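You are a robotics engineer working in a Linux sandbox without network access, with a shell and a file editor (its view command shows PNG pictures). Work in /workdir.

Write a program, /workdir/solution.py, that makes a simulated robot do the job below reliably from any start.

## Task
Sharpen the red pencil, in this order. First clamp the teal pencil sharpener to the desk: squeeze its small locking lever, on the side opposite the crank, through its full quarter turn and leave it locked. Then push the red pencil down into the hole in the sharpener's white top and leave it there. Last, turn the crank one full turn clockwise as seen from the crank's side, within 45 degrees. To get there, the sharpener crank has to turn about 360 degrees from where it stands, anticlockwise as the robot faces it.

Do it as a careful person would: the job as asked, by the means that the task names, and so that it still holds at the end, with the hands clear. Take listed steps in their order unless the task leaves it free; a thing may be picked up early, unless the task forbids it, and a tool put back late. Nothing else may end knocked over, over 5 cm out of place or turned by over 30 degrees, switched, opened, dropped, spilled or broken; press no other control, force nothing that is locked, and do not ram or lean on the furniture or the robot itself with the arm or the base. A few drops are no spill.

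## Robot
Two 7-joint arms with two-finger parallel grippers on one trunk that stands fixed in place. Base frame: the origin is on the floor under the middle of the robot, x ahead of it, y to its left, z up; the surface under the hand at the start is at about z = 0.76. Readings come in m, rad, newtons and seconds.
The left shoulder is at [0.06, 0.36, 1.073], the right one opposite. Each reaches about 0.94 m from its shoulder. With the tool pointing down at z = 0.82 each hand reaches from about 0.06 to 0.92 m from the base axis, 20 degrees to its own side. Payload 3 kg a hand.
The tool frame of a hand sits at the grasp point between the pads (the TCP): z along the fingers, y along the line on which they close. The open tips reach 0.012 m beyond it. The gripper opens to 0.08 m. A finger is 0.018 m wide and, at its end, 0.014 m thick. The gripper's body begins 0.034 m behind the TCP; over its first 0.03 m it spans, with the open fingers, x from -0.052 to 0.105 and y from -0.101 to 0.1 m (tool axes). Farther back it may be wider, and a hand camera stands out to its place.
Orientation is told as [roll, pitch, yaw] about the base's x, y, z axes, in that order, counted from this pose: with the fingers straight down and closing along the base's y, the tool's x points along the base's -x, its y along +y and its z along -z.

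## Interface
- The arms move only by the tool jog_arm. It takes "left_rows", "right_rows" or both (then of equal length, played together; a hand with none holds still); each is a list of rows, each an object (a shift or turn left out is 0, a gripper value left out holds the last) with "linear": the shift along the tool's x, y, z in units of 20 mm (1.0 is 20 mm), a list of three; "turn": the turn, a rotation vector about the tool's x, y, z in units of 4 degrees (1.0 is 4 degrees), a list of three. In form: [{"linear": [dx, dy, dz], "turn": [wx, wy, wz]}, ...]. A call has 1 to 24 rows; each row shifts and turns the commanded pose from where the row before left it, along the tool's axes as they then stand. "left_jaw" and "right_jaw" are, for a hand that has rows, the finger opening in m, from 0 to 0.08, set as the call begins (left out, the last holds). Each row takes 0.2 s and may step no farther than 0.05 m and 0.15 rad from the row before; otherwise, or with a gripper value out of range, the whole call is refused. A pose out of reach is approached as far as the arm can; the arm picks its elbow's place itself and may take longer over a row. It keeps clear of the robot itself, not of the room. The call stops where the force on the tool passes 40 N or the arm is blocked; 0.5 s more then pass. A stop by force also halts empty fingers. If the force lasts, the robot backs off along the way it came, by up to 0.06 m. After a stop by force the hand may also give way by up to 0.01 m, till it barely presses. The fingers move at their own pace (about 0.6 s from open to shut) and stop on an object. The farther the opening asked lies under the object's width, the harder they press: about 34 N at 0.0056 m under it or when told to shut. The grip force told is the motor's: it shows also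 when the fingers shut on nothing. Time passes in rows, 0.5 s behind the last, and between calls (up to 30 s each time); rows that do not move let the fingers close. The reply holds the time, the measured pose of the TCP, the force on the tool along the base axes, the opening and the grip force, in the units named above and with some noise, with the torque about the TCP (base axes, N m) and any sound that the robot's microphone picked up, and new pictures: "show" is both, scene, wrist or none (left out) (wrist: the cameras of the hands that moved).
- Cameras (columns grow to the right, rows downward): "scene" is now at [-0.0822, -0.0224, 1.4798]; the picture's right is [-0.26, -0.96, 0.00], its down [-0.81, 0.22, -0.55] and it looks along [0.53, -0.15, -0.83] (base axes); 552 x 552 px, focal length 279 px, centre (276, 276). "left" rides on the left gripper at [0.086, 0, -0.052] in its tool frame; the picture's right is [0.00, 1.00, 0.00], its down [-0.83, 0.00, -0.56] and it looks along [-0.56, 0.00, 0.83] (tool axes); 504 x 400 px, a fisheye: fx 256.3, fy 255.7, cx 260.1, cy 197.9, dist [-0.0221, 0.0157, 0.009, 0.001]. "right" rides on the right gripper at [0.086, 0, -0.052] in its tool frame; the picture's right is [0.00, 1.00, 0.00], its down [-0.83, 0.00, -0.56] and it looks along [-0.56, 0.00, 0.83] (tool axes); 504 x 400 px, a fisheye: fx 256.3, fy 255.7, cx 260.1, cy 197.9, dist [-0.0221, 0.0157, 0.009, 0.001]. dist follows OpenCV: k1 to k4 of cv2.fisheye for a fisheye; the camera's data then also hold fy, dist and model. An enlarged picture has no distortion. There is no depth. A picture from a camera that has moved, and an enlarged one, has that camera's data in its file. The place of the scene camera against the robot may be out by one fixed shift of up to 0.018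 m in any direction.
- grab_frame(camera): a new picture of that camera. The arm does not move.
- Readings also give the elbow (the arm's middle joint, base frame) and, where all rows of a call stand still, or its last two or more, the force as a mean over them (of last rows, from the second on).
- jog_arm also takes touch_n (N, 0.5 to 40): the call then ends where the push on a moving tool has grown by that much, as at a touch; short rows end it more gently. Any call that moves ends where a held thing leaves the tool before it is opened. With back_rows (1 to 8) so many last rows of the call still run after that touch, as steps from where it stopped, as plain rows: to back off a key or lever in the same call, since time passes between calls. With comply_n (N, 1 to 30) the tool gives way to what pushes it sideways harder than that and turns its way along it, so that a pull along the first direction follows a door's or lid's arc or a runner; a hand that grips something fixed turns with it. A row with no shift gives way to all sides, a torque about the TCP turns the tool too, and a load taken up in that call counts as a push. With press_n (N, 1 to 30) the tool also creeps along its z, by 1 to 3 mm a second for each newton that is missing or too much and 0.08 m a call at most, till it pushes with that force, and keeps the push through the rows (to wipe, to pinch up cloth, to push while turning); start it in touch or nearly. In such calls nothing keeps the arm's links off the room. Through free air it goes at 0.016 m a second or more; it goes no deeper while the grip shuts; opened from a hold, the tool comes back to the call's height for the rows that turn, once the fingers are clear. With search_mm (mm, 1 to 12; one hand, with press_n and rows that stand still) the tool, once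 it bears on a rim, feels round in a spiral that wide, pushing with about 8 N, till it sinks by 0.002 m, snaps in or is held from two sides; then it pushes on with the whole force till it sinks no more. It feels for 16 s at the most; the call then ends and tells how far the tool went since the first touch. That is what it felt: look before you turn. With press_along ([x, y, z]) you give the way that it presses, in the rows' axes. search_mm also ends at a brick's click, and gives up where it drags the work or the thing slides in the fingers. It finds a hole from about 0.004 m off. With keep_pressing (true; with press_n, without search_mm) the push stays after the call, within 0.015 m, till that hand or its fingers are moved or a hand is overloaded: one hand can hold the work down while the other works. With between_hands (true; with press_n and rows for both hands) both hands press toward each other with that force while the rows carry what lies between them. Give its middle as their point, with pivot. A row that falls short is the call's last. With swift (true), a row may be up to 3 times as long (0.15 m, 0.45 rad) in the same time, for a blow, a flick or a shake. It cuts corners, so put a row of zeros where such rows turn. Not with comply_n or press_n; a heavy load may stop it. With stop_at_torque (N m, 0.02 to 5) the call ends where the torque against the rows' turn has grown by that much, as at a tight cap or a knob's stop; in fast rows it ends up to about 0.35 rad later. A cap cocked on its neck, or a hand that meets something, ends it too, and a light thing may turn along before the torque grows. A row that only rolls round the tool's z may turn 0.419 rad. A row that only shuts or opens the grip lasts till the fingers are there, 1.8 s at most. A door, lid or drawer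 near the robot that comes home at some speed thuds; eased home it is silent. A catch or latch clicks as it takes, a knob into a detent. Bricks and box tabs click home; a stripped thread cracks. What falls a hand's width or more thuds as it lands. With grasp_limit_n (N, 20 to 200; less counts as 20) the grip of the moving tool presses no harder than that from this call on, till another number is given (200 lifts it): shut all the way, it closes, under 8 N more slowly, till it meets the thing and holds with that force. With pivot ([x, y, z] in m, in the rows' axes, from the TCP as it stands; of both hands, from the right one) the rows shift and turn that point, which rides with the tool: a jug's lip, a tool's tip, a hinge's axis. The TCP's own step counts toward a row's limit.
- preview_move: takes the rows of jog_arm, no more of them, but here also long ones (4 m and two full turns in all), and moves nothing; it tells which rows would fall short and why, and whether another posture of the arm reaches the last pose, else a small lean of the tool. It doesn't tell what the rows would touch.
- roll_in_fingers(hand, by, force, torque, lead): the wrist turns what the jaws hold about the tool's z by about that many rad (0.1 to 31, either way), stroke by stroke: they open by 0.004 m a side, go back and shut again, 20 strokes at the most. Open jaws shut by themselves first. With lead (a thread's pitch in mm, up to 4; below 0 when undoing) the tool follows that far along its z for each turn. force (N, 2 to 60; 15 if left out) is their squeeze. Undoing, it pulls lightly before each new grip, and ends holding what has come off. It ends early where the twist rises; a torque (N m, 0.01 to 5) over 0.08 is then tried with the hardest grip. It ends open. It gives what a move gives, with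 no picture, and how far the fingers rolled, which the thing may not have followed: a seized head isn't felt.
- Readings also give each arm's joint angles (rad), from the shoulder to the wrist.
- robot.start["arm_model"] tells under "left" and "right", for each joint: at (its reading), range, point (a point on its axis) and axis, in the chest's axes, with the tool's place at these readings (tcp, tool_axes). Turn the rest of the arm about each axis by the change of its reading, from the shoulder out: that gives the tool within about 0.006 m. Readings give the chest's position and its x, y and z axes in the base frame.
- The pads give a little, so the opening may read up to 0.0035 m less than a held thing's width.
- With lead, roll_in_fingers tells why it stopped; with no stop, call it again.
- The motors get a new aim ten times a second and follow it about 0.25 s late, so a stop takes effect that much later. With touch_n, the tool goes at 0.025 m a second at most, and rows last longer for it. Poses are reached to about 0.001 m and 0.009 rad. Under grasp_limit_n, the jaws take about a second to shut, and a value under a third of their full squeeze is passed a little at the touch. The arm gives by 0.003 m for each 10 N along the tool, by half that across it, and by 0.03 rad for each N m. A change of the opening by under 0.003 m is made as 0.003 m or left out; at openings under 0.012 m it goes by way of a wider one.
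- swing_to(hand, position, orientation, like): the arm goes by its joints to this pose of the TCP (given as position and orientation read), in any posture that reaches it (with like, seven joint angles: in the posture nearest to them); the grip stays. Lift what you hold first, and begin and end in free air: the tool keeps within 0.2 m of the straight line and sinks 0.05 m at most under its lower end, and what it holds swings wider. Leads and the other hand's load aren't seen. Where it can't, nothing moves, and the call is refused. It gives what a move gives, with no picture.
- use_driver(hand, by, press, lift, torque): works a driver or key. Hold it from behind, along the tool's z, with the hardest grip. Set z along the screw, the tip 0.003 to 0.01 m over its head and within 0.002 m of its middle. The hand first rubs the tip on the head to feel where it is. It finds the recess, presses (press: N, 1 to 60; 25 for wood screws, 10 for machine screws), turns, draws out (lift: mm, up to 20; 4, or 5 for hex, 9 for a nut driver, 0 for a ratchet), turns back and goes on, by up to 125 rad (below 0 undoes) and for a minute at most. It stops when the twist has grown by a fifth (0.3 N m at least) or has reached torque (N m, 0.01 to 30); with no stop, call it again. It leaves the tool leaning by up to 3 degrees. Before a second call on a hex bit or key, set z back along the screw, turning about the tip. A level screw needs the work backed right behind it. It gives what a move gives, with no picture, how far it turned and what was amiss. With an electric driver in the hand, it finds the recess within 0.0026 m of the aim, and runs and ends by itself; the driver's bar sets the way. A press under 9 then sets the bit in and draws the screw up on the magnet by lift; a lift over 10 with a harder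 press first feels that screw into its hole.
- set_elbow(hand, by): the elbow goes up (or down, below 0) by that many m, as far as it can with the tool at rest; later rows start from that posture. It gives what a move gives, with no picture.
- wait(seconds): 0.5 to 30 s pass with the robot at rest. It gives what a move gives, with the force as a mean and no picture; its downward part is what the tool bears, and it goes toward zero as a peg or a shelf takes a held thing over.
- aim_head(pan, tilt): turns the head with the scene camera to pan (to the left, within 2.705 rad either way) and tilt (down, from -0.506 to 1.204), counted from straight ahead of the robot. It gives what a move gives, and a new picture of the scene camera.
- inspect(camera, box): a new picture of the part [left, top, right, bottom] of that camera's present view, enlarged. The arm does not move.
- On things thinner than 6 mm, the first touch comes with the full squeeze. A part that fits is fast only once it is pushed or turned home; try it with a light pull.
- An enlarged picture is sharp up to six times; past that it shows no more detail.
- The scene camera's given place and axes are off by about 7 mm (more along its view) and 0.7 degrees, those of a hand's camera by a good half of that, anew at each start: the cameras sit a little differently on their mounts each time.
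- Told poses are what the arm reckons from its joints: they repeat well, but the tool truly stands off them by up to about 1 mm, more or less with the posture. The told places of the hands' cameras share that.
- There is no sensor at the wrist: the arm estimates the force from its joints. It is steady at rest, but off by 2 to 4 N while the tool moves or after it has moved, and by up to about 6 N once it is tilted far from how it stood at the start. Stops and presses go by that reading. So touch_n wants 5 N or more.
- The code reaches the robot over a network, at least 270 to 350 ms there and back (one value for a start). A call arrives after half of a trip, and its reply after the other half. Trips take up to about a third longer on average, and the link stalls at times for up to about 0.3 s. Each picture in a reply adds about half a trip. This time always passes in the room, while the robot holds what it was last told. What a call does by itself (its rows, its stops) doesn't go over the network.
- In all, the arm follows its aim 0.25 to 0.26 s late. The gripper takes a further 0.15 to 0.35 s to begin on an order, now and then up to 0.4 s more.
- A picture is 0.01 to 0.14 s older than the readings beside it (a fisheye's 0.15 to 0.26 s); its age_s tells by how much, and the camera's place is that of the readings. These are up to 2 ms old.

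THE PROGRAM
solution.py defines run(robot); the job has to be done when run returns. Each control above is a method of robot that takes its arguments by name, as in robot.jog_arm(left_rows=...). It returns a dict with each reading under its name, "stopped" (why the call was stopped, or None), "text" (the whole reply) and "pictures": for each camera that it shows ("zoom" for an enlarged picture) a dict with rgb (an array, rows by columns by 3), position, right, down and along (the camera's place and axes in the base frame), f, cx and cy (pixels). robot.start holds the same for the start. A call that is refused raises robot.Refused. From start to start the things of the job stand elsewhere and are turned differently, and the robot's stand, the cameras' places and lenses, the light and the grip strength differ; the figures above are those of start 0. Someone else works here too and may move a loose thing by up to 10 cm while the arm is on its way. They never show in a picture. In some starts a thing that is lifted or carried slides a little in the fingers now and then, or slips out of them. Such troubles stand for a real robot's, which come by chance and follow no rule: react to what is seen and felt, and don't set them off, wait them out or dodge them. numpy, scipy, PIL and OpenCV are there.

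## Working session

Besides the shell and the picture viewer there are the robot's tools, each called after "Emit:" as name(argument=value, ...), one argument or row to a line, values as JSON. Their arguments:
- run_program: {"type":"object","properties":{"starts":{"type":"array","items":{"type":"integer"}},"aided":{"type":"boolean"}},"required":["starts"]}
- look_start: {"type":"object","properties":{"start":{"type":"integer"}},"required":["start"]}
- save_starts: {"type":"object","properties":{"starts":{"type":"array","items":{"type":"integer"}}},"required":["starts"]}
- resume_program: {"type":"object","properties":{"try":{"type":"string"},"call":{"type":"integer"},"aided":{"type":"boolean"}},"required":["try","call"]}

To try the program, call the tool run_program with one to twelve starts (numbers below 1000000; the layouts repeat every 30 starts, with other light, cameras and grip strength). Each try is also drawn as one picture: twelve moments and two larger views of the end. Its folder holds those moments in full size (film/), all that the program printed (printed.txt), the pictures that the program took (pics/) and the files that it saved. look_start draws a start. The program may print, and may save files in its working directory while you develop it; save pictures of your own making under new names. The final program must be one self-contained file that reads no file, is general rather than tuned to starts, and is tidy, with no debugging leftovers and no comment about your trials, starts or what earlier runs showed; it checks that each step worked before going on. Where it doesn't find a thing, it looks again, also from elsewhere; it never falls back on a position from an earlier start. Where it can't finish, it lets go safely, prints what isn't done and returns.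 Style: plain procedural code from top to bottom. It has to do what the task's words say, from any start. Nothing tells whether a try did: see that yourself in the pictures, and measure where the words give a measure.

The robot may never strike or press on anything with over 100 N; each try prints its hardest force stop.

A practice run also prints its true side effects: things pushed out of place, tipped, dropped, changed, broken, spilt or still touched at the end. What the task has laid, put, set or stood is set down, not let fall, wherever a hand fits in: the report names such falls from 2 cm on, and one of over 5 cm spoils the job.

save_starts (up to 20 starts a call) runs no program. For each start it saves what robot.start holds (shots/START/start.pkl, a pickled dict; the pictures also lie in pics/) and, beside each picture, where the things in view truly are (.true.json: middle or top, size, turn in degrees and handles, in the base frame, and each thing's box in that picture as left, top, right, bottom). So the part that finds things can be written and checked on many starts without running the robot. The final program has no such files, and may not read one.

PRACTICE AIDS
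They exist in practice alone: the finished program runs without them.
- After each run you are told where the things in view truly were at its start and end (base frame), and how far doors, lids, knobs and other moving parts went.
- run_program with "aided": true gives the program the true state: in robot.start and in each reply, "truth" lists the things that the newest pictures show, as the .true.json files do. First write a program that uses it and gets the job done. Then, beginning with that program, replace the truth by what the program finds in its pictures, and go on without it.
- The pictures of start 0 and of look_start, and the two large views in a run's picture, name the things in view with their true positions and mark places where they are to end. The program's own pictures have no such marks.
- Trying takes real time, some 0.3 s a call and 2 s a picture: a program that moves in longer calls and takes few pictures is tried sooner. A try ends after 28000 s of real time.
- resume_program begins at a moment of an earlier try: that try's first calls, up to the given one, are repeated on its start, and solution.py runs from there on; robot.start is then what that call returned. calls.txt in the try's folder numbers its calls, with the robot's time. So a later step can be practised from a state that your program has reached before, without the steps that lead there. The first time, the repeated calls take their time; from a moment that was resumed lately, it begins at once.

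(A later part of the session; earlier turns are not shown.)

```bash
cd /workdir; cat > tab.py <<'E'
import json,pickle,glob,os
import numpy as np
for s in range(30):
    if not os.path.exists(f'shots/{s}'): continue
    T={}
    for c in ['scene','left','right']:
        for t in json.load(open(f'shots/{s}/pics/000_{c}.true.json'))['things']:
            T[(t['name'],tuple(t.get('centre',t.get('top'))))]=t
    d=pickle.load(open(f'shots/{s}/start.pkl','rb'))
    print('==',s,d['left_position'],d['right_position'],d['chest position'],d['head pan, tilt'], d['chest axes'])
    for k,t in T.items():
        if k[0] in('pencil sharpener','coloured pencil'): print('  ',k,t['size'],t['yaw'])
        if k[0] in('suction lever','sharpener crank'): print('  ',k,t['handles'],t['axis'],t['pivot'])
        if k[0] in('sharpener hole',): print('  ',k)
    print('   ',[(k[0],k[1][:2]) for k in T if k[0] not in ('pencil sharpener','coloured pencil','suction lever','sharpener crank','sharpener hole','shavings tray','coin')])
E
python3 tab.py
```

```text
== 0 [0.5229, 0.1564, 1.057] [0.5603, -0.3435, 1.0693] [0.0002, -0.0, 1.0728] [-0.267, 0.988] [[1.0, 0.0, 0.0], [0.0, 1.0, 0.0], [0.0, 0.0, 1.0]]
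   ('suction lever', (0.575, -0.057, 0.803)) [[0.57, -0.056, 0.814]] [0.95, -0.32, 0.0] [0.587, -0.062, 0.782]
   ('coloured pencil', (0.407, 0.075, 0.763)) [0.148, 0.008, 0.007] -155.0
   ('sharpener hole', (0.617, -0.072, 0.845))
   ('sharpener crank', (0.666, -0.089, 0.851)) [[0.677, -0.093, 0.864]] [-0.95, 0.32, 0.0] [0.647, -0.082, 0.828]
   ('pencil sharpener', (0.617, -0.072, 0.82)) [0.104, 0.104, 0.12] 71.0
   ('coloured pencil', (0.45, -0.451, 0.763)) [0.148, 0.008, 0.007] 90.0
    [('reading record card', (0.56, -0.345)), ('rubber stamp', (0.67, -0.27)), ('scribbled card', (0.6, 0.26)), ('notepad', (0.56, -0.49)), ('ink pad', (0.734, -0.37)), ('music box lid', (0.699, -0.6)), ('dial', (0.74, -0.16))]
== 1 [0.3338, 0.0382, 1.153] [0.4566, -0.255, 1.1328] [0.0, 0.0002, 1.0731] [-0.442, 0.717] [[1.0, 0.0, 0.0], [0.0, 1.0, 0.0], [0.0, 0.0, 1.0]]
   ('coloured pencil', (0.415, -0.289, 0.763)) [0.148, 0.008, 0.007] -111.0
   ('sharpener hole', (0.636, -0.126, 0.845))
   ('sharpener crank', (0.585, -0.136, 0.851)) [[0.574, -0.139, 0.864]] [0.98, 0.2, 0.0] [0.605, -0.132, 0.828]
   ('pencil sharpener', (0.636, -0.126, 0.82)) [0.104, 0.104, 0.12] -79.0
   ('coloured pencil', (0.45, -0.451, 0.763)) [0.148, 0.008, 0.007] 90.0
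    [('reading record card', (0.56, -0.345)), ('rubber stamp', (0.67, -0.27)), ('dial', (0.74, -0.16)), ('notepad', (0.56, -0.49))]
== 2 [0.516, 0.2198, 1.1641] [0.5502, -0.1411, 1.1652] [0.0002, -0.0002, 1.073] [0.148, 0.744] [[1.0, 0.0, 0.0], [0.0, 1.0, 0.0], [0.0, 0.0, 1.0]]
   ('suction lever', (0.631, 0.045, 0.803)) [[0.631, 0.04, 0.814]] [0.13, 0.99, 0.0] [0.633, 0.058, 0.782]
   ('coloured pencil', (0.328, -0.179, 0.763)) [0.148, 0.008, 0.007] 156.0
   ('sharpener hole', (0.637, 0.089, 0.845))
   ('sharpener crank', (0.644, 0.141, 0.851)) [[0.645, 0.152, 0.864]] [-0.13, -0.99, 0.0] [0.641, 0.12, 0.828]
   ('pencil sharpener', (0.637, 0.089, 0.82)) [0.104, 0.104, 0.12] 173.0
    [('rubber stamp', (0.67, -0.22)), ('dial', (0.74, -0.11)), ('scribbled card', (0.6, 0.31)), ('reading timer', (0.74, -0.11)), ('reading record card', (0.56, -0.295))]
== 3 [0.5339, 0.1545, 1.1642] [0.4691, -0.2522, 1.1467] [0.0, -0.0002, 1.0729] [0.077, 0.714] [[1.0, 0.0, 0.0], [0.0, 1.0, 0.0], [0.0, 0.0, 1.0]]
   ('suction lever', (0.627, -0.045, 0.803)) [[0.623, -0.048, 0.814]] [0.7, 0.71, 0.0] [0.636, -0.035, 0.782]
   ('coloured pencil', (0.39, 0.052, 0.763)) [0.148, 0.008, 0.007] -156.0
   ('sharpener hole', (0.658, -0.013, 0.845))
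   ('sharpener crank', (0.694, 0.024, 0.851)) [[0.703, 0.032, 0.864]] [-0.7, -0.71, 0.0] [0.68, 0.009, 0.828]
   ('pencil sharpener', (0.658, -0.013, 0.82)) [0.104, 0.104, 0.12] 136.0
    [('scribbled card', (0.65, 0.21)), ('reading record card', (0.61, -0.395)), ('rubber stamp', (0.72, -0.32)), ('the mystery of the old mill cover', (0.512, 0.418))]
== 4 [0.4793, 0.3908, 1.095] [0.5292, -0.0317, 1.1324] [-0.0001, -0.0002, 1.0729] [0.419, 0.792] [[1.0, 0.0, 0.0], [0.0, 1.0, 0.0], [0.0, 0.0, 1.0]]
   ('suction lever', (0.6, 0.195, 0.803)) [[0.6, 0.199, 0.814]] [0.0, -1.0, 0.0] [0.6, 0.181, 0.782]
   ('coloured pencil', (0.423, 0.178, 0.763)) [0.148, 0.008, 0.007] 107.0
   ('sharpener hole', (0.6, 0.15, 0.845))
   ('sharpener crank', (0.6, 0.098, 0.851)) [[0.6, 0.086, 0.864]] [0.0, 1.0, 0.0] [0.6, 0.118, 0.828]
   ('pencil sharpener', (0.6, 0.15, 0.82)) [0.104, 0.104, 0.12] 0.0
    [('the mystery of the old mill cover', (0.462, 0.518)), ('paperback book', (0.462, 0.518)), ('hattie and the kite cover', (0.46, 0.516)), ('paperback book', (0.46, 0.516)), ('paperback book', (0.46, 0.516)), ('puzzle club cover', (0.459, 0.515)), ('paperback book', (0.459, 0.515)), ('the lilac summer cover', (0.458, 0.514)), ('tied bunch of flowers', (0.326, 0.708)), ('paperback book', (0.457, 0.514)), ('scribbled card', (0.6, 0.31))]
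== 5 [0.4779, 0.2281, 1.098] [0.5286, -0.2199, 1.0772] [-0.0, -0.0002, 1.073] [-0.206, 0.834] [[1.0, 0.0, 0.0], [0.0, 1.0, 0.0], [0.0, 0.0, 1.0]]
   ('suction lever', (0.646, 0.038, 0.803)) [[0.65, 0.041, 0.814]] [-0.83, -0.56, 0.0] [0.635, 0.031, 0.782]
   ('coloured pencil', (0.283, 0.0, 0.763)) [0.148, 0.008, 0.007] 117.0
   ('sharpener hole', (0.609, 0.013, 0.845))
   ('sharpener crank', (0.566, -0.016, 0.851)) [[0.556, -0.023, 0.864]] [0.83, 0.56, 0.0] [0.583, -0.005, 0.828]
   ('pencil sharpener', (0.609, 0.013, 0.82)) [0.104, 0.104, 0.12] -56.0
    [('rubber stamp', (0.67, -0.27)), ('reading record card', (0.56, -0.345)), ('dial', (0.74, -0.16)), ('scribbled card', (0.6, 0.26)), ('reading timer', (0.74, -0.16)), ('the mystery of the old mill cover', (0.462, 0.468)), ('paperback book', (0.462, 0.468)), ('hattie and the kite cover', (0.46, 0.466)), ('paperback book', (0.46, 0.466)), ('paperback book', (0.46, 0.466))]
== 6 [0.5051, 0.2433, 1.1542] [0.5134, -0.2504, 1.1445] [0.0001, 0.0001, 1.0731] [0.202, 0.902] [[1.0, 0.0, 0.0], [0.0, 1.0, 0.0], [0.0, 0.0, 1.0]]
   ('suction lever', (0.641, 0.04, 0.803)) [[0.637, 0.038, 0.814]] [0.89, 0.45, 0.0] [0.653, 0.046, 0.782]
   ('coloured pencil', (0.381, 0.046, 0.763)) [0.148, 0.008, 0.007] 114.0
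   ('sharpener hole', (0.681, 0.06, 0.845))
   ('sharpener crank', (0.728, 0.083, 0.851)) [[0.738, 0.088, 0.864]] [-0.89, -0.45, 0.0] [0.709, 0.074, 0.828]
   ('pencil sharpener', (0.681, 0.06, 0.82)) [0.104, 0.104, 0.12] 117.0
    [('the mystery of the old mill cover', (0.512, 0.418)), ('paperback book', (0.512, 0.418)), ('hattie and the kite cover', (0.51, 0.416)), ('paperback book', (0.51, 0.416)), ('tied bunch of flowers', (0.376, 0.608)), ('paperback book', (0.51, 0.416)), ('puzzle club cover', (0.509, 0.415)), ('rubber stamp', (0.72, -0.32)), ('paperback book', (0.509, 0.415)), ('scribbled card', (0.65, 0.21)), ('reading record card', (0.61, -0.395))]
== 7 [0.6005, 0.2444, 1.0714] [0.5402, -0.1594, 1.1436] [-0.0002, 0.0, 1.073] [-0.326, 0.859] [[1.0, 0.0, 0.0], [0.0, 1.0, 0.0], [0.0, 0.0, 1.0]]
   ('suction lever', (0.635, 0.077, 0.803)) [[0.639, 0.079, 0.814]] [-0.9, -0.43, 0.0] [0.622, 0.072, 0.782]
   ('coloured pencil', (0.377, -0.273, 0.763)) [0.148, 0.008, 0.007] -94.0
   ('sharpener hole', (0.594, 0.058, 0.845))
   ('sharpener crank', (0.547, 0.036, 0.851)) [[0.537, 0.031, 0.864]] [0.9, 0.43, 0.0] [0.566, 0.044, 0.828]
   ('pencil sharpener', (0.594, 0.058, 0.82)) [0.104, 0.104, 0.12] -65.0
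    [('scribbled card', (0.6, 0.26)), ('the mystery of the old mill cover', (0.462, 0.468)), ('paperback book', (0.462, 0.468)), ('hattie and the kite cover', (0.46, 0.466)), ('paperback book', (0.46, 0.466)), ('desk lamp', (0.865, 0.025)), ('dial', (0.74, -0.16)), ('rubber stamp', (0.67, -0.27)), ('paperback book', (0.46, 0.466)), ('puzzle club cover', (0.459, 0.465))]
== 8 [0.489, 0.195, 1.0753] [0.4862, -0.3057, 1.1569] [-0.0001, 0.0, 1.0729] [-0.209, 0.902] [[1.0, 0.0, 0.0], [0.0, 1.0, 0.0], [0.0, 0.0, 1.0]]
   ('suction lever', (0.616, 0.003, 0.803)) [[0.616, 0.008, 0.814]] [0.15, -0.99, 0.0] [0.618, -0.01, 0.782]
   ('coloured pencil', (0.381, -0.026, 0.763)) [0.148, 0.008, 0.007] -28.0
   ('sharpener hole', (0.623, -0.041, 0.845))
   ('sharpener crank', (0.631, -0.092, 0.851)) [[0.633, -0.104, 0.864]] [-0.15, 0.99, 0.0] [0.628, -0.072, 0.828]
   ('pencil sharpener', (0.623, -0.041, 0.82)) [0.104, 0.104, 0.12] 9.0
   ('coloured pencil', (0.45, -0.401, 0.763)) [0.148, 0.008, 0.007] 90.0
   ('coloured pencil', (0.38, -0.451, 0.763)) [0.148, 0.008, 0.007] 90.0
    [('scribbled card', (0.6, 0.31)), ('reading record card', (0.56, -0.295)), ('rubber stamp', (0.67, -0.22)), ('notepad', (0.56, -0.44)), ('the mystery of the old mill cover', (0.462, 0.518)), ('paperback book', (0.462, 0.518)), ('hattie and the kite cover', (0.46, 0.516)), ('paperback book', (0.46, 0.516))]
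== 9 [0.4522, 0.2732, 1.1425] [0.5171, -0.1318, 1.0632] [-0.0, 0.0, 1.0729] [0.031, 1.004] [[1.0, 0.0, 0.0], [0.0, 1.0, 0.0], [0.0, 0.0, 1.0]]
   ('coloured pencil', (0.264, -0.08, 0.763)) [0.148, 0.008, 0.007] -103.0
   ('sharpener hole', (0.635, 0.043, 0.845))
   ('sharpener crank', (0.586, 0.025, 0.851)) [[0.575, 0.021, 0.864]] [0.94, 0.34, 0.0] [0.605, 0.032, 0.828]
   ('pencil sharpener', (0.635, 0.043, 0.82)) [0.104, 0.104, 0.12] -70.0
   ('coloured pencil', (0.45, -0.401, 0.763)) [0.148, 0.008, 0.007] 90.0
    [('rubber stamp', (0.67, -0.22)), ('dial', (0.74, -0.11)), ('reading record card', (0.56, -0.295)), ('reading timer', (0.74, -0.11)), ('scribbled card', (0.6, 0.31)), ('ink pad', (0.734, -0.32)), ('the mystery of the old mill cover', (0.462, 0.518)), ('paperback book', (0.462, 0.518)), ('hattie and the kite cover', (0.46, 0.516)), ('paperback book', (0.46, 0.516))]
== 10 [0.4977, 0.3112, 1.0834] [0.5823, -0.1766, 1.1356] [-0.0002, 0.0001, 1.073] [0.089, 0.634] [[1.0, 0.0, 0.0], [0.0, 1.0, 0.0], [0.0, 0.0, 1.0]]
   ('suction lever', (0.683, 0.124, 0.803)) [[0.683, 0.128, 0.814]] [0.0, -1.0, 0.0] [0.683, 0.11, 0.782]
   ('coloured pencil', (0.483, -0.075, 0.763)) [0.148, 0.008, 0.007] -25.0
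   ('sharpener hole', (0.683, 0.079, 0.845))
   ('sharpener crank', (0.683, 0.027, 0.851)) [[0.683, 0.015, 0.864]] [0.0, 1.0, 0.0] [0.683, 0.047, 0.828]
    [('the mystery of the old mill cover', (0.512, 0.468)), ('paperback book', (0.512, 0.468)), ('hattie and the kite cover', (0.51, 0.466)), ('paperback book', (0.51, 0.466)), ('paperback book', (0.51, 0.466)), ('puzzle club cover', (0.509, 0.465)), ('paperback book', (0.509, 0.465)), ('the lilac summer cover', (0.508, 0.464)), ('paperback book', (0.507, 0.464)), ('scribbled card', (0.65, 0.26)), ('tied bunch of flowers', (0.376, 0.658)), ('rubber stamp', (0.72, -0.27))]
== 11 [0.5729, 0.3154, 1.1267] [0.5324, -0.1653, 1.1607] [-0.0001, 0.0001, 1.0732] [-0.117, 0.92] [[1.0, 0.0, 0.0], [0.0, 1.0, 0.0], [0.0, 0.0, 1.0]]
   ('suction lever', (0.63, 0.021, 0.803)) [[0.631, 0.026, 0.814]] [-0.26, -0.97, 0.0] [0.626, 0.008, 0.782]
   ('coloured pencil', (0.343, 0.113, 0.763)) [0.148, 0.008, 0.007] -28.0
   ('sharpener hole', (0.618, -0.022, 0.845))
   ('sharpener crank', (0.605, -0.072, 0.851)) [[0.602, -0.083, 0.864]] [0.26, 0.97, 0.0] [0.61, -0.052, 0.828]
   ('pencil sharpener', (0.618, -0.022, 0.82)) [0.104, 0.104, 0.12] -15.0
    [('scribbled card', (0.6, 0.31)), ('the mystery of the old mill cover', (0.462, 0.518)), ('rubber stamp', (0.67, -0.22)), ('paperback book', (0.462, 0.518)), ('hattie and the kite cover', (0.46, 0.516)), ('paperback book', (0.46, 0.516)), ('dial', (0.74, -0.11)), ('paperback book', (0.46, 0.516)), ('puzzle club cover', (0.459, 0.515)), ('reading record card', (0.56, -0.295))]
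== 12 [0.5895, 0.3272, 1.1298] [0.5667, -0.1276, 1.067] [0.0001, -0.0001, 1.0731] [-0.271, 0.986] [[1.0, 0.0, 0.0], [0.0, 1.0, 0.0], [0.0, 0.0, 1.0]]
   ('suction lever', (0.626, 0.111, 0.803)) [[0.63, 0.114, 0.814]] [-0.81, -0.59, 0.0] [0.615, 0.104, 0.782]
   ('coloured pencil', (0.418, -0.258, 0.763)) [0.148, 0.008, 0.007] -29.0
   ('sharpener hole', (0.59, 0.085, 0.845))
   ('sharpener crank', (0.548, 0.054, 0.851)) [[0.539, 0.048, 0.864]] [0.81, 0.59, 0.0] [0.565, 0.066, 0.828]
   ('pencil sharpener', (0.59, 0.085, 0.82)) [0.104, 0.104, 0.12] -54.0
    [('dial', (0.74, -0.16)), ('rubber stamp', (0.67, -0.27)), ('reading timer', (0.74, -0.16)), ('scribbled card', (0.6, 0.26)), ('reading record card', (0.56, -0.345)), ('the mystery of the old mill cover', (0.462, 0.468)), ('paperback book', (0.462, 0.468)), ('hattie and the kite cover', (0.46, 0.466)), ('paperback book', (0.46, 0.466)), ('paperback book', (0.46, 0.466))]
== 13 [0.6518, 0.2409, 1.1493] [0.5192, -0.2579, 1.0569] [-0.0001, 0.0001, 1.0729] [-0.164, 0.871] [[1.0, 0.0, 0.0], [0.0, 1.0, 0.0], [0.0, 0.0, 1.0]]
   ('suction lever', (0.648, -0.025, 0.803)) [[0.652, -0.025, 0.814]] [-1.0, 0.09, 0.0] [0.634, -0.024, 0.782]
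   ('coloured pencil', (0.426, -0.163, 0.763)) [0.148, 0.008, 0.007] 82.0
   ('sharpener hole', (0.603, -0.021, 0.845))
   ('sharpener crank', (0.551, -0.016, 0.851)) [[0.54, -0.015, 0.864]] [1.0, -0.09, 0.0] [0.572, -0.018, 0.828]
   ('pencil sharpener', (0.603, -0.021, 0.82)) [0.104, 0.104, 0.12] -95.0
   ('coloured pencil', (0.45, -0.501, 0.763)) [0.148, 0.008, 0.007] 90.0
    [('rubber stamp', (0.67, -0.32)), ('reading record card', (0.56, -0.395)), ('dial', (0.74, -0.21)), ('reading timer', (0.74, -0.21)), ('scribbled card', (0.6, 0.21)), ('ink pad', (0.734, -0.42)), ('notepad', (0.56, -0.54)), ('desk lamp', (0.865, -0.025))]
== 14 [0.4714, 0.2412, 1.0811] [0.5395, -0.1403, 1.1003] [0.0, -0.0, 1.073] [-0.028, 0.906] [[1.0, 0.0, 0.0], [0.0, 1.0, 0.0], [0.0, 0.0, 1.0]]
   ('suction lever', (0.668, 0.003, 0.803)) [[0.672, 0.002, 0.814]] [-0.96, 0.29, 0.0] [0.655, 0.007, 0.782]
   ('coloured pencil', (0.288, -0.11, 0.763)) [0.148, 0.008, 0.007] -114.0
   ('sharpener hole', (0.625, 0.016, 0.845))
   ('sharpener crank', (0.575, 0.031, 0.851)) [[0.564, 0.034, 0.864]] [0.96, -0.29, 0.0] [0.595, 0.025, 0.828]
   ('pencil sharpener', (0.625, 0.016, 0.82)) [0.104, 0.104, 0.12] -107.0
    [('scribbled card', (0.6, 0.26)), ('dial', (0.74, -0.16)), ('the mystery of the old mill cover', (0.462, 0.468)), ('rubber stamp', (0.67, -0.27)), ('paperback book', (0.462, 0.468)), ('hattie and the kite cover', (0.46, 0.466)), ('paperback book', (0.46, 0.466)), ('paperback book', (0.46, 0.466)), ('puzzle club cover', (0.459, 0.465)), ('reading timer', (0.74, -0.16))]
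== 15 [0.5795, 0.273, 1.0629] [0.6286, -0.1475, 1.108] [-0.0001, -0.0, 1.0731] [-0.01, 0.88] [[1.0, 0.0, 0.0], [0.0, 1.0, 0.0], [0.0, 0.0, 1.0]]
   ('suction lever', (0.564, 0.142, 0.803)) [[0.56, 0.143, 0.814]] [0.94, -0.35, 0.0] [0.576, 0.137, 0.782]
   ('coloured pencil', (0.328, -0.231, 0.763)) [0.148, 0.008, 0.007] -167.0
   ('sharpener hole', (0.606, 0.126, 0.845))
   ('sharpener crank', (0.655, 0.108, 0.851)) [[0.665, 0.104, 0.864]] [-0.94, 0.35, 0.0] [0.636, 0.115, 0.828]
   ('pencil sharpener', (0.606, 0.126, 0.82)) [0.104, 0.104, 0.12] 70.0
    [('scribbled card', (0.6, 0.31)), ('dial', (0.74, -0.11)), ('rubber stamp', (0.67, -0.22)), ('reading timer', (0.74, -0.11)), ('the mystery of the old mill cover', (0.462, 0.518)), ('paperback book', (0.462, 0.518)), ('hattie and the kite cover', (0.46, 0.516)), ('reading record card', (0.56, -0.295)), ('paperback book', (0.46, 0.516)), ('desk lamp', (0.865, 0.075))]
== 16 [0.5945, 0.2273, 1.1463] [0.5884, -0.2397, 1.0593] [0.0, -0.0001, 1.073] [-0.23, 0.871] [[1.0, 0.0, 0.0], [0.0, 1.0, 0.0], [0.0, 0.0, 1.0]]
   ('suction lever', (0.606, -0.05, 0.803)) [[0.607, -0.054, 0.814]] [-0.22, 0.98, 0.0] [0.603, -0.037, 0.782]
   ('coloured pencil', (0.328, -0.098, 0.763)) [0.148, 0.008, 0.007] 119.0
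   ('sharpener hole', (0.596, -0.006, 0.845))
   ('sharpener crank', (0.584, 0.045, 0.851)) [[0.582, 0.056, 0.864]] [0.22, -0.98, 0.0] [0.589, 0.025, 0.828]
   ('pencil sharpener', (0.596, -0.006, 0.82)) [0.104, 0.104, 0.12] -167.0
    [('rubber stamp', (0.67, -0.32)), ('dial', (0.74, -0.21)), ('reading timer', (0.74, -0.21)), ('reading record card', (0.56, -0.395)), ('ink pad', (0.734, -0.42)), ('scribbled card', (0.6, 0.21)), ('sponge', (0.86, -0.23)), ('ink pad lid', (0.81, -0.42)), ('the mystery of the old mill cover', (0.462, 0.418)), ('paperback book', (0.462, 0.418))]
== 17 [0.4757, 0.3482, 1.164] [0.4056, -0.0662, 1.0669] [0.0001, 0.0002, 1.0727] [0.314, 0.946] [[1.0, 0.0, 0.0], [0.0, 1.0, 0.0], [0.0, 0.0, 1.0]]
   ('coloured pencil', (0.304, 0.076, 0.763)) [0.148, 0.008, 0.007] -128.0
   ('sharpener hole', (0.61, 0.052, 0.845))
   ('sharpener crank', (0.558, 0.046, 0.851)) [[0.547, 0.045, 0.864]] [0.99, 0.11, 0.0] [0.579, 0.048, 0.828]
   ('pencil sharpener', (0.61, 0.052, 0.82)) [0.104, 0.104, 0.12] -83.0
    [('tied bunch of flowers', (0.326, 0.658)), ('the mystery of the old mill cover', (0.462, 0.468)), ('paperback book', (0.462, 0.468)), ('hattie and the kite cover', (0.46, 0.466)), ('paperback book', (0.46, 0.466)), ('paperback book', (0.46, 0.466)), ('puzzle club cover', (0.459, 0.465)), ('paperback book', (0.459, 0.465)), ('the lilac summer cover', (0.458, 0.464)), ('paperback book', (0.457, 0.464)), ('scribbled card', (0.6, 0.26))]
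== 18 [0.4903, 0.2051, 1.1609] [0.5394, -0.26, 1.1394] [0.0001, 0.0002, 1.073] [0.155, 0.887] [[1.0, 0.0, 0.0], [0.0, 1.0, 0.0], [0.0, 0.0, 1.0]]
   ('suction lever', (0.621, 0.036, 0.803)) [[0.619, 0.04, 0.814]] [0.4, -0.92, 0.0] [0.627, 0.024, 0.782]
   ('coloured pencil', (0.298, -0.109, 0.763)) [0.148, 0.008, 0.007] -109.0
   ('sharpener hole', (0.639, -0.005, 0.845))
   ('sharpener crank', (0.66, -0.053, 0.851)) [[0.664, -0.063, 0.864]] [-0.4, 0.92, 0.0] [0.651, -0.034, 0.828]
   ('pencil sharpener', (0.639, -0.005, 0.82)) [0.104, 0.104, 0.12] 23.0
    [('rubber stamp', (0.67, -0.32)), ('dial', (0.74, -0.21)), ('reading record card', (0.56, -0.395)), ('scribbled card', (0.6, 0.21)), ('the mystery of the old mill cover', (0.462, 0.418)), ('reading timer', (0.74, -0.21)), ('paperback book', (0.462, 0.418)), ('hattie and the kite cover', (0.46, 0.416)), ('paperback book', (0.46, 0.416)), ('paperback book', (0.46, 0.416)), ('puzzle club cover', (0.459, 0.415))]
== 19 [0.4885, 0.3659, 1.0567] [0.4759, -0.0944, 1.1637] [-0.0, -0.0, 1.0731] [-0.192, 0.831] [[1.0, 0.0, 0.0], [0.0, 1.0, 0.0], [0.0, 0.0, 1.0]]
   ('suction lever', (0.595, 0.18, 0.803)) [[0.59, 0.182, 0.814]] [0.92, -0.38, 0.0] [0.607, 0.175, 0.782]
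   ('coloured pencil', (0.326, -0.134, 0.763)) [0.148, 0.008, 0.007] -145.0
   ('sharpener hole', (0.636, 0.163, 0.845))
   ('sharpener crank', (0.684, 0.143, 0.851)) [[0.695, 0.139, 0.864]] [-0.92, 0.38, 0.0] [0.665, 0.151, 0.828]
   ('pencil sharpener', (0.636, 0.163, 0.82)) [0.104, 0.104, 0.12] 68.0
    [('the mystery of the old mill cover', (0.462, 0.518)), ('paperback book', (0.462, 0.518)), ('hattie and the kite cover', (0.46, 0.516)), ('paperback book', (0.46, 0.516)), ('paperback book', (0.46, 0.516)), ('puzzle club cover', (0.459, 0.515)), ('scribbled card', (0.6, 0.31)), ('paperback book', (0.459, 0.515)), ('the lilac summer cover', (0.458, 0.514)), ('paperback book', (0.457, 0.514)), ('tied bunch of flowers', (0.326, 0.708))]
== 20 [0.5226, 0.2305, 1.1482] [0.4921, -0.1752, 1.0795] [0.0002, -0.0001, 1.073] [0.002, 0.855] [[1.0, 0.0, 0.0], [0.0, 1.0, 0.0], [0.0, 0.0, 1.0]]
   ('suction lever', (0.695, 0.015, 0.803)) [[0.699, 0.018, 0.814]] [-0.84, -0.54, 0.0] [0.683, 0.008, 0.782]
   ('coloured pencil', (0.313, -0.198, 0.763)) [0.148, 0.008, 0.007] -63.0
   ('sharpener hole', (0.657, -0.009, 0.845))
   ('sharpener crank', (0.613, -0.037, 0.851)) [[0.604, -0.043, 0.864]] [0.84, 0.54, 0.0] [0.631, -0.026, 0.828]
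   ('pencil sharpener', (0.657, -0.009, 0.82)) [0.104, 0.104, 0.12] -57.0
    [('the mystery of the old mill cover', (0.512, 0.418)), ('rubber stamp', (0.72, -0.32)), ('paperback book', (0.512, 0.418)), ('hattie and the kite cover', (0.51, 0.416)), ('dial', (0.79, -0.21)), ('reading record card', (0.61, -0.395)), ('paperback book', (0.51, 0.416)), ('scribbled card', (0.65, 0.21)), ('paperback book', (0.51, 0.416)), ('puzzle club cover', (0.509, 0.415))]
== 21 [0.5841, 0.3696, 1.1193] [0.5106, -0.1204, 1.1386] [0.0001, 0.0001, 1.0731] [0.068, 0.803] [[1.0, 0.0, 0.0], [0.0, 1.0, 0.0], [0.0, 0.0, 1.0]]
   ('suction lever', (0.688, 0.111, 0.803)) [[0.692, 0.111, 0.814]] [-1.0, -0.05, 0.0] [0.674, 0.11, 0.782]
   ('coloured pencil', (0.335, -0.021, 0.763)) [0.148, 0.008, 0.007] 86.0
   ('sharpener hole', (0.643, 0.109, 0.845))
   ('sharpener crank', (0.591, 0.107, 0.851)) [[0.58, 0.106, 0.864]] [1.0, 0.05, 0.0] [0.612, 0.108, 0.828]
   ('pencil sharpener', (0.643, 0.109, 0.82)) [0.104, 0.104, 0.12] -87.0
    [('the mystery of the old mill cover', (0.462, 0.468)), ('paperback book', (0.462, 0.468)), ('hattie and the kite cover', (0.46, 0.466)), ('paperback book', (0.46, 0.466)), ('scribbled card', (0.6, 0.26)), ('paperback book', (0.46, 0.466)), ('puzzle club cover', (0.459, 0.465)), ('paperback book', (0.459, 0.465)), ('tied bunch of flowers', (0.326, 0.658)), ('the lilac summer cover', (0.458, 0.464)), ('paperback book', (0.457, 0.464))]
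== 22 [0.6398, 0.1821, 1.1079] [0.6004, -0.3219, 1.114] [0.0001, -0.0, 1.0729] [0.22, 1.051] [[1.0, 0.0, 0.0], [0.0, 1.0, 0.0], [0.0, 0.0, 1.0]]
   ('suction lever', (0.635, -0.026, 0.803)) [[0.638, -0.022, 0.814]] [-0.67, -0.74, 0.0] [0.626, -0.036, 0.782]
   ('coloured pencil', (0.372, 0.054, 0.763)) [0.148, 0.008, 0.007] 36.0
   ('sharpener hole', (0.605, -0.059, 0.845))
   ('sharpener crank', (0.57, -0.098, 0.851)) [[0.563, -0.106, 0.864]] [0.67, 0.74, 0.0] [0.584, -0.082, 0.828]
   ('pencil sharpener', (0.605, -0.059, 0.82)) [0.104, 0.104, 0.12] -42.0
    [('rubber stamp', (0.67, -0.32)), ('scribbled card', (0.6, 0.21)), ('dial', (0.74, -0.21)), ('reading record card', (0.56, -0.395)), ('desk lamp', (0.865, -0.025)), ('reading timer', (0.74, -0.21)), ('ink pad', (0.734, -0.42)), ('ink pad lid', (0.81, -0.42)), ('notepad', (0.56, -0.54))]
== 23 [0.5223, 0.3229, 1.1277] [0.6685, -0.1191, 1.1222] [-0.0, -0.0003, 1.0729] [0.241, 0.773] [[1.0, 0.0, 0.0], [0.0, 1.0, 0.0], [0.0, 0.0, 1.0]]
   ('suction lever', (0.653, 0.107, 0.803)) [[0.656, 0.11, 0.814]] [-0.58, -0.82, 0.0] [0.645, 0.096, 0.782]
   ('coloured pencil', (0.423, 0.129, 0.763)) [0.148, 0.008, 0.007] 50.0
   ('sharpener hole', (0.627, 0.07, 0.845))
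   ('sharpener crank', (0.597, 0.028, 0.851)) [[0.59, 0.018, 0.864]] [0.58, 0.82, 0.0] [0.609, 0.044, 0.828]
   ('pencil sharpener', (0.627, 0.07, 0.82)) [0.104, 0.104, 0.12] -35.0
    [('dial', (0.74, -0.11)), ('rubber stamp', (0.67, -0.22)), ('reading timer', (0.74, -0.11)), ('scribbled card', (0.6, 0.31)), ('the mystery of the old mill cover', (0.462, 0.518)), ('paperback book', (0.462, 0.518)), ('hattie and the kite cover', (0.46, 0.516)), ('sponge', (0.86, -0.13)), ('paperback book', (0.46, 0.516)), ('paperback book', (0.46, 0.516))]
== 24 [0.5479, 0.243, 1.1264] [0.5536, -0.2133, 1.1119] [-0.0002, 0.0, 1.0729] [-0.225, 0.946] [[1.0, 0.0, 0.0], [0.0, 1.0, 0.0], [0.0, 0.0, 1.0]]
   ('suction lever', (0.656, -0.038, 0.803)) [[0.658, -0.043, 0.814]] [-0.44, 0.9, 0.0] [0.65, -0.026, 0.782]
   ('coloured pencil', (0.374, -0.084, 0.763)) [0.148, 0.008, 0.007] -101.0
   ('sharpener hole', (0.636, 0.002, 0.845))
   ('sharpener crank', (0.613, 0.049, 0.851)) [[0.608, 0.059, 0.864]] [0.44, -0.9, 0.0] [0.622, 0.03, 0.828]
   ('pencil sharpener', (0.636, 0.002, 0.82)) [0.104, 0.104, 0.12] -154.0
    [('the mystery of the old mill cover', (0.462, 0.368)), ('dial', (0.74, -0.26)), ('paperback book', (0.462, 0.368)), ('hattie and the kite cover', (0.46, 0.366)), ('paperback book', (0.46, 0.366)), ('rubber stamp', (0.67, -0.37)), ('scribbled card', (0.6, 0.16)), ('paperback book', (0.46, 0.366)), ('puzzle club cover', (0.459, 0.365)), ('paperback book', (0.459, 0.365)), ('reading timer', (0.74, -0.26))]
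== 25 [0.6376, 0.2646, 1.0732] [0.4548, -0.2473, 1.0956] [-0.0, 0.0002, 1.0729] [-0.124, 0.812] [[1.0, 0.0, 0.0], [0.0, 1.0, 0.0], [0.0, 0.0, 1.0]]
   ('suction lever', (0.643, -0.022, 0.803)) [[0.639, -0.024, 0.814]] [0.8, 0.59, 0.0] [0.654, -0.014, 0.782]
   ('coloured pencil', (0.365, 0.05, 0.763)) [0.148, 0.008, 0.007] -162.0
   ('sharpener hole', (0.679, 0.005, 0.845))
   ('sharpener crank', (0.721, 0.036, 0.851)) [[0.73, 0.043, 0.864]] [-0.8, -0.59, 0.0] [0.704, 0.024, 0.828]
   ('pencil sharpener', (0.679, 0.005, 0.82)) [0.104, 0.104, 0.12] 126.0
    [('scribbled card', (0.65, 0.26)), ('the mystery of the old mill cover', (0.512, 0.468)), ('paperback book', (0.512, 0.468)), ('hattie and the kite cover', (0.51, 0.466)), ('paperback book', (0.51, 0.466)), ('paperback book', (0.51, 0.466)), ('puzzle club cover', (0.509, 0.465)), ('reading record card', (0.61, -0.345)), ('paperback book', (0.509, 0.465)), ('the lilac summer cover', (0.508, 0.464)), ('paperback book', (0.507, 0.464))]
== 26 [0.5074, 0.1397, 1.0642] [0.5922, -0.3465, 1.1093] [0.0, -0.0001, 1.073] [-0.188, 0.864] [[1.0, 0.0, 0.0], [0.0, 1.0, 0.0], [0.0, 0.0, 1.0]]
   ('suction lever', (0.604, 0.005, 0.803)) [[0.601, 0.001, 0.814]] [0.67, 0.75, 0.0] [0.613, 0.014, 0.782]
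   ('coloured pencil', (0.326, -0.246, 0.763)) [0.148, 0.008, 0.007] 73.0
   ('sharpener hole', (0.634, 0.038, 0.845))
   ('sharpener crank', (0.669, 0.077, 0.851)) [[0.676, 0.085, 0.864]] [-0.67, -0.75, 0.0] [0.655, 0.062, 0.828]
   ('pencil sharpener', (0.634, 0.038, 0.82)) [0.104, 0.104, 0.12] 138.0
   ('coloured pencil', (0.45, -0.451, 0.763)) [0.148, 0.008, 0.007] 90.0
    [('rubber stamp', (0.67, -0.27)), ('scribbled card', (0.6, 0.26)), ('reading record card', (0.56, -0.345)), ('ink pad', (0.734, -0.37)), ('notepad', (0.56, -0.49)), ('music box lid', (0.699, -0.6)), ('dial', (0.74, -0.16))]
== 27 [0.5418, 0.1676, 1.1411] [0.5263, -0.2915, 1.081] [0.0002, 0.0001, 1.073] [0.195, 0.981] [[1.0, 0.0, 0.0], [0.0, 1.0, 0.0], [0.0, 0.0, 1.0]]
   ('suction lever', (0.619, 0.02, 0.803)) [[0.616, 0.023, 0.814]] [0.76, -0.65, 0.0] [0.629, 0.012, 0.782]
   ('coloured pencil', (0.31, -0.078, 0.763)) [0.148, 0.008, 0.007] 61.0
   ('sharpener hole', (0.653, -0.009, 0.845))
   ('sharpener crank', (0.692, -0.043, 0.851)) [[0.701, -0.051, 0.864]] [-0.76, 0.65, 0.0] [0.677, -0.03, 0.828]
   ('coloured pencil', (0.5, -0.451, 0.763)) [0.148, 0.008, 0.007] 90.0
   ('pencil sharpener', (0.653, -0.009, 0.82)) [0.104, 0.104, 0.12] 49.0
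   ('coloured pencil', (0.43, -0.501, 0.763)) [0.148, 0.008, 0.007] 90.0
    [('reading record card', (0.61, -0.345)), ('rubber stamp', (0.72, -0.27)), ('notepad', (0.61, -0.49)), ('dial', (0.79, -0.16)), ('scribbled card', (0.65, 0.26)), ('ink pad', (0.784, -0.37)), ('reading timer', (0.79, -0.16))]
== 28 [0.4924, 0.2742, 1.0945] [0.6503, -0.1455, 1.0859] [-0.0001, 0.0001, 1.073] [0.047, 0.833] [[1.0, 0.0, 0.0], [0.0, 1.0, 0.0], [0.0, 0.0, 1.0]]
   ('suction lever', (0.647, 0.087, 0.803)) [[0.649, 0.092, 0.814]] [-0.26, -0.97, 0.0] [0.644, 0.074, 0.782]
   ('coloured pencil', (0.298, 0.0, 0.763)) [0.148, 0.008, 0.007] -59.0
   ('sharpener hole', (0.636, 0.044, 0.845))
   ('sharpener crank', (0.623, -0.006, 0.851)) [[0.62, -0.017, 0.864]] [0.26, 0.97, 0.0] [0.628, 0.014, 0.828]
   ('pencil sharpener', (0.636, 0.044, 0.82)) [0.104, 0.104, 0.12] -15.0
    [('dial', (0.74, -0.16)), ('reading timer', (0.74, -0.16)), ('rubber stamp', (0.67, -0.27)), ('the mystery of the old mill cover', (0.462, 0.468)), ('scribbled card', (0.6, 0.26)), ('paperback book', (0.462, 0.468)), ('hattie and the kite cover', (0.46, 0.466)), ('paperback book', (0.46, 0.466)), ('paperback book', (0.46, 0.466)), ('puzzle club cover', (0.459, 0.465))]
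== 29 [0.5264, 0.204, 1.1135] [0.4702, -0.2629, 1.1383] [-0.0, -0.0002, 1.0731] [-0.246, 1.005] [[1.0, 0.0, 0.0], [0.0, 1.0, 0.0], [0.0, 0.0, 1.0]]
   ('suction lever', (0.604, 0.039, 0.803)) [[0.6, 0.039, 0.814]] [1.0, -0.02, 0.0] [0.618, 0.039, 0.782]
   ('coloured pencil', (0.406, -0.091, 0.763)) [0.148, 0.008, 0.007] -128.0
   ('sharpener hole', (0.649, 0.038, 0.845))
   ('sharpener crank', (0.701, 0.037, 0.851)) [[0.712, 0.037, 0.864]] [-1.0, 0.02, 0.0] [0.68, 0.037, 0.828]
   ('pencil sharpener', (0.649, 0.038, 0.82)) [0.104, 0.104, 0.12] 89.0
   ('coloured pencil', (0.45, -0.451, 0.763)) [0.148, 0.008, 0.007] 90.0
    [('scribbled card', (0.6, 0.26)), ('reading record card', (0.56, -0.345)), ('rubber stamp', (0.67, -0.27)), ('the mystery of the old mill cover', (0.462, 0.468)), ('paperback book', (0.462, 0.468)), ('hattie and the kite cover', (0.46, 0.466)), ('paperback book', (0.46, 0.466)), ('paperback book', (0.46, 0.466)), ('puzzle club cover', (0.459, 0.465))]
```

```bash
cd /workdir; mkdir -p v; cat > mont.py <<'E'
import json,pickle,cv2,numpy as np
for part in range(3):
    ims=[]
    for s in range(part*10,part*10+10):
        d=pickle.load(open(f'shots/{s}/start.pkl','rb'))
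        im=d['pictures']['scene']['rgb'][60:400,80:480,::-1].copy()
        cv2.putText(im,str(s),(5,20),0,0.7,(0,255,255),2)
        ims.append(im)
    ims+= [ims[0]*0]*2
    cv2.imwrite(f'v/m{part}.png',np.vstack([np.hstack(ims[i*4:i*4+4]) for i in range(3)]))
E
python3 mont.py
```

```text
(no output)
```

View /workdir/v/m0.png

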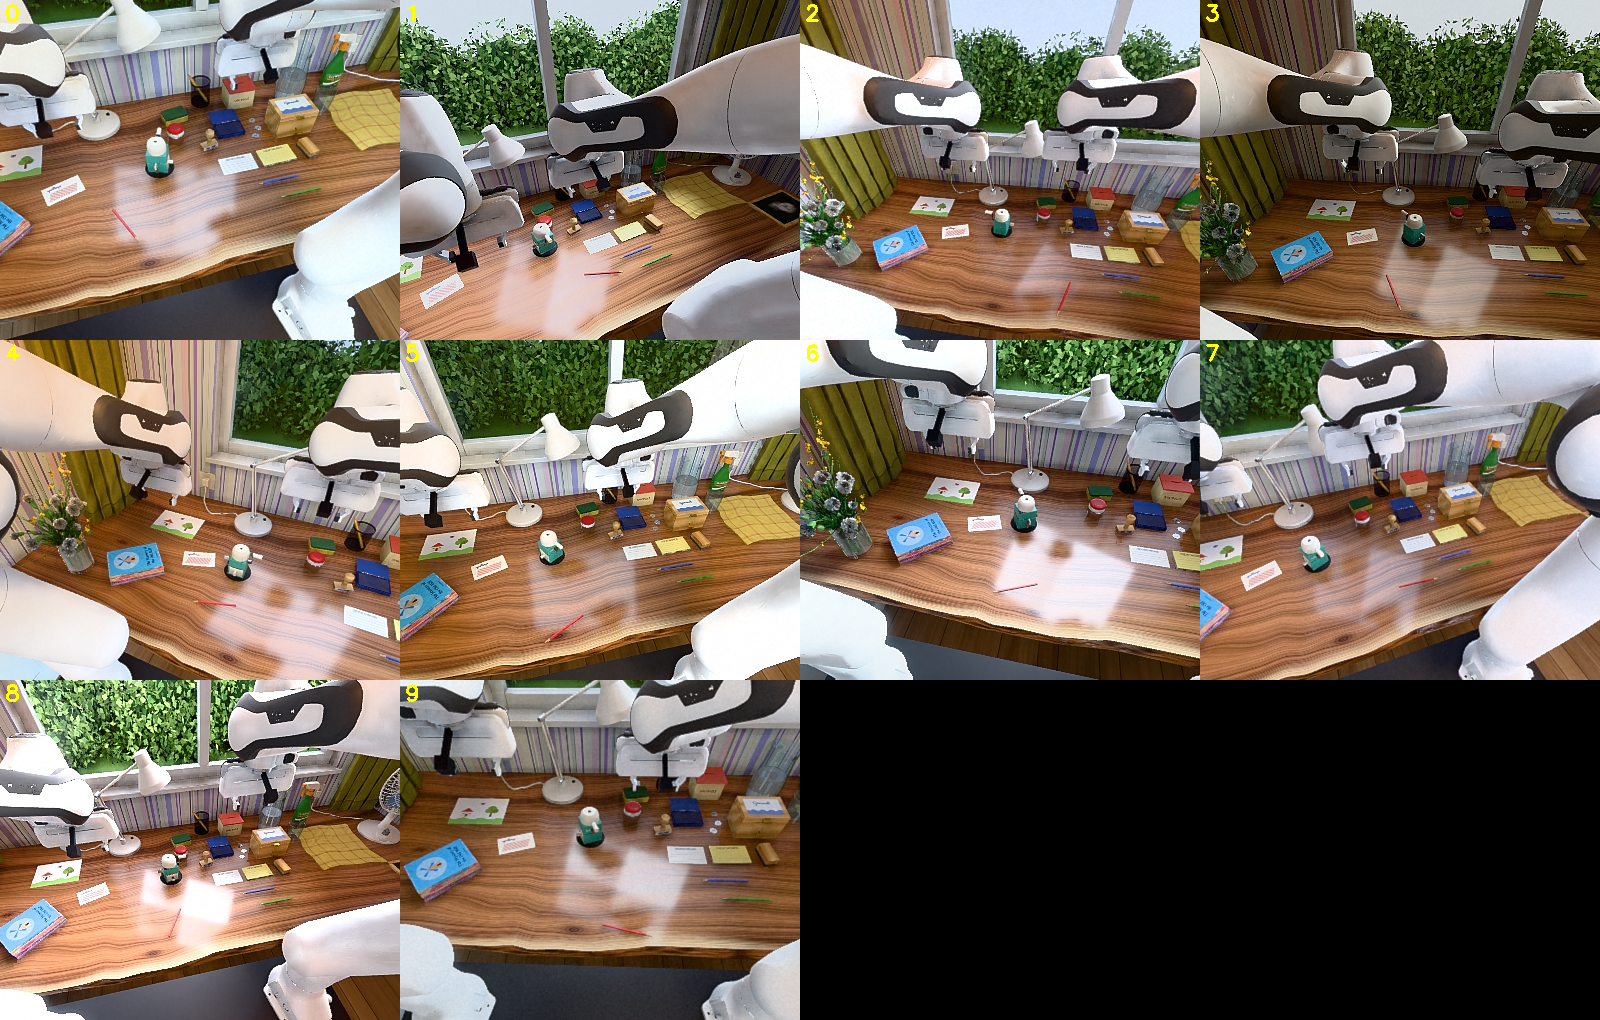

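```bash
cd /workdir; cat > lib0.py <<'E'
import numpy as np, cv2, pickle
from scipy.spatial.transform import Rotation as Rot
R0=np.diag([-1.,1.,-1.])
def pose(r,h):
    return np.array(r[h+'_position']), Rot.from_euler('xyz',r[h+'_orientation']).as_matrix()@R0
def rpy(R): return Rot.from_matrix(R@R0).as_euler('xyz').tolist()
def unit(v): v=np.array(v,float); return v/np.linalg.norm(v)
def rows_to(p,R,p1,R1,step=0.04,turn=0.12):
    w=Rot.from_matrix(R.T@R1).as_rotvec()
    n=int(max(1,np.ceil(np.linalg.norm(p1-p)/step),np.ceil(np.linalg.norm(w)/turn)))
    rows=[]
    for i in range(n):
        Ri=R@Rot.from_rotvec(w*i/n).as_matrix()
        rows.append({'linear':(Ri.T@(p1-p)/n/0.02).tolist(),'turn':(np.degrees(w/n)/4).tolist()})
    return rows
S={}
def move(robot,h,p1,R1,step=0.04,turn=0.12,**kw):
    p,R=pose(S['r'],h)
    rows=rows_to(p,R,np.array(p1,float),R1,step,turn)
    while rows:
        S['r']=robot.jog_arm(**{h+'_rows':rows[:24]},**kw); rows=rows[24:]
        if S['r']['stopped']: print('STOP',S['r']['stopped']); break
    return S['r']
def project(pic,P):
    d=np.array(P,float)-pic['position']
    x,y,z=d@pic['right'],d@pic['down'],d@pic['along']
    if 'dist' in pic:
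        r=np.hypot(x,y)+1e-12; t=np.arctan2(r,z); k=pic['dist']
        td=t*(1+k[0]*t**2+k[1]*t**4+k[2]*t**6+k[3]*t**8)
        return np.stack([pic['f']*td*x/r+pic['cx'],pic['fy']*td*y/r+pic['cy']],-1)
    return np.stack([pic['f']*x/z+pic['cx'],pic.get('fy',pic['f'])*y/z+pic['cy']],-1)
def truth(r,name):
    t=r['truth']; t=t['things'] if isinstance(t,dict) else t
    return [x for x in t if x['name']==name]
CAM=np.array([0.086,0,-0.052]); 
def look_pose(target,az,elev,dist):
    "camera looks at target along azimuth az, elev down"
    pitch=-(np.radians(56)-elev)
    R=Rot.from_euler('xyz',[0,pitch,az]).as_matrix()@R0
    along=R@unit([-0.56,0,0.83])
    return np.array(target)-along*dist-R@CAM,R
E
cat lib0.py > solution.py; cat >> solution.py <<'E'
def run(robot):
    S['r']=robot.start
    print(robot.start['truth'])
    c=np.array(truth(robot.start,'sharpener hole')[0]['top'])
    c[2]=0.82
    h='left'
    p,R=pose(S['r'],'right'); move(robot,'right',[0.45,-0.45,1.12],R)
    pics=[]
    for az,el,d in [(0,80,0.22),(0,56,0.24),(-45,40,0.24),(0,30,0.25),(-90,56,0.24),(-60,25,0.25)]:
        p,R=look_pose(c,np.radians(az),np.radians(el),d)
        r=move(robot,h,p,R)
        r=robot.grab_frame(camera=h)
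        print(r['text'])
        u=project(r['pictures'][h],c)
        z=robot.inspect(camera=h,box=[int(u[0]-85),int(u[1]-85),int(u[0]+85),int(u[1]+85)])
        print(z['text'],{k:(v if k!='rgb' else v.shape) for k,v in z['pictures']['zoom'].items()})
        pics.append((r['pictures'][h],z['pictures']['zoom']))
    pickle.dump(pics,open('pics.pkl','wb'))
E
```

```text
(no output)
```

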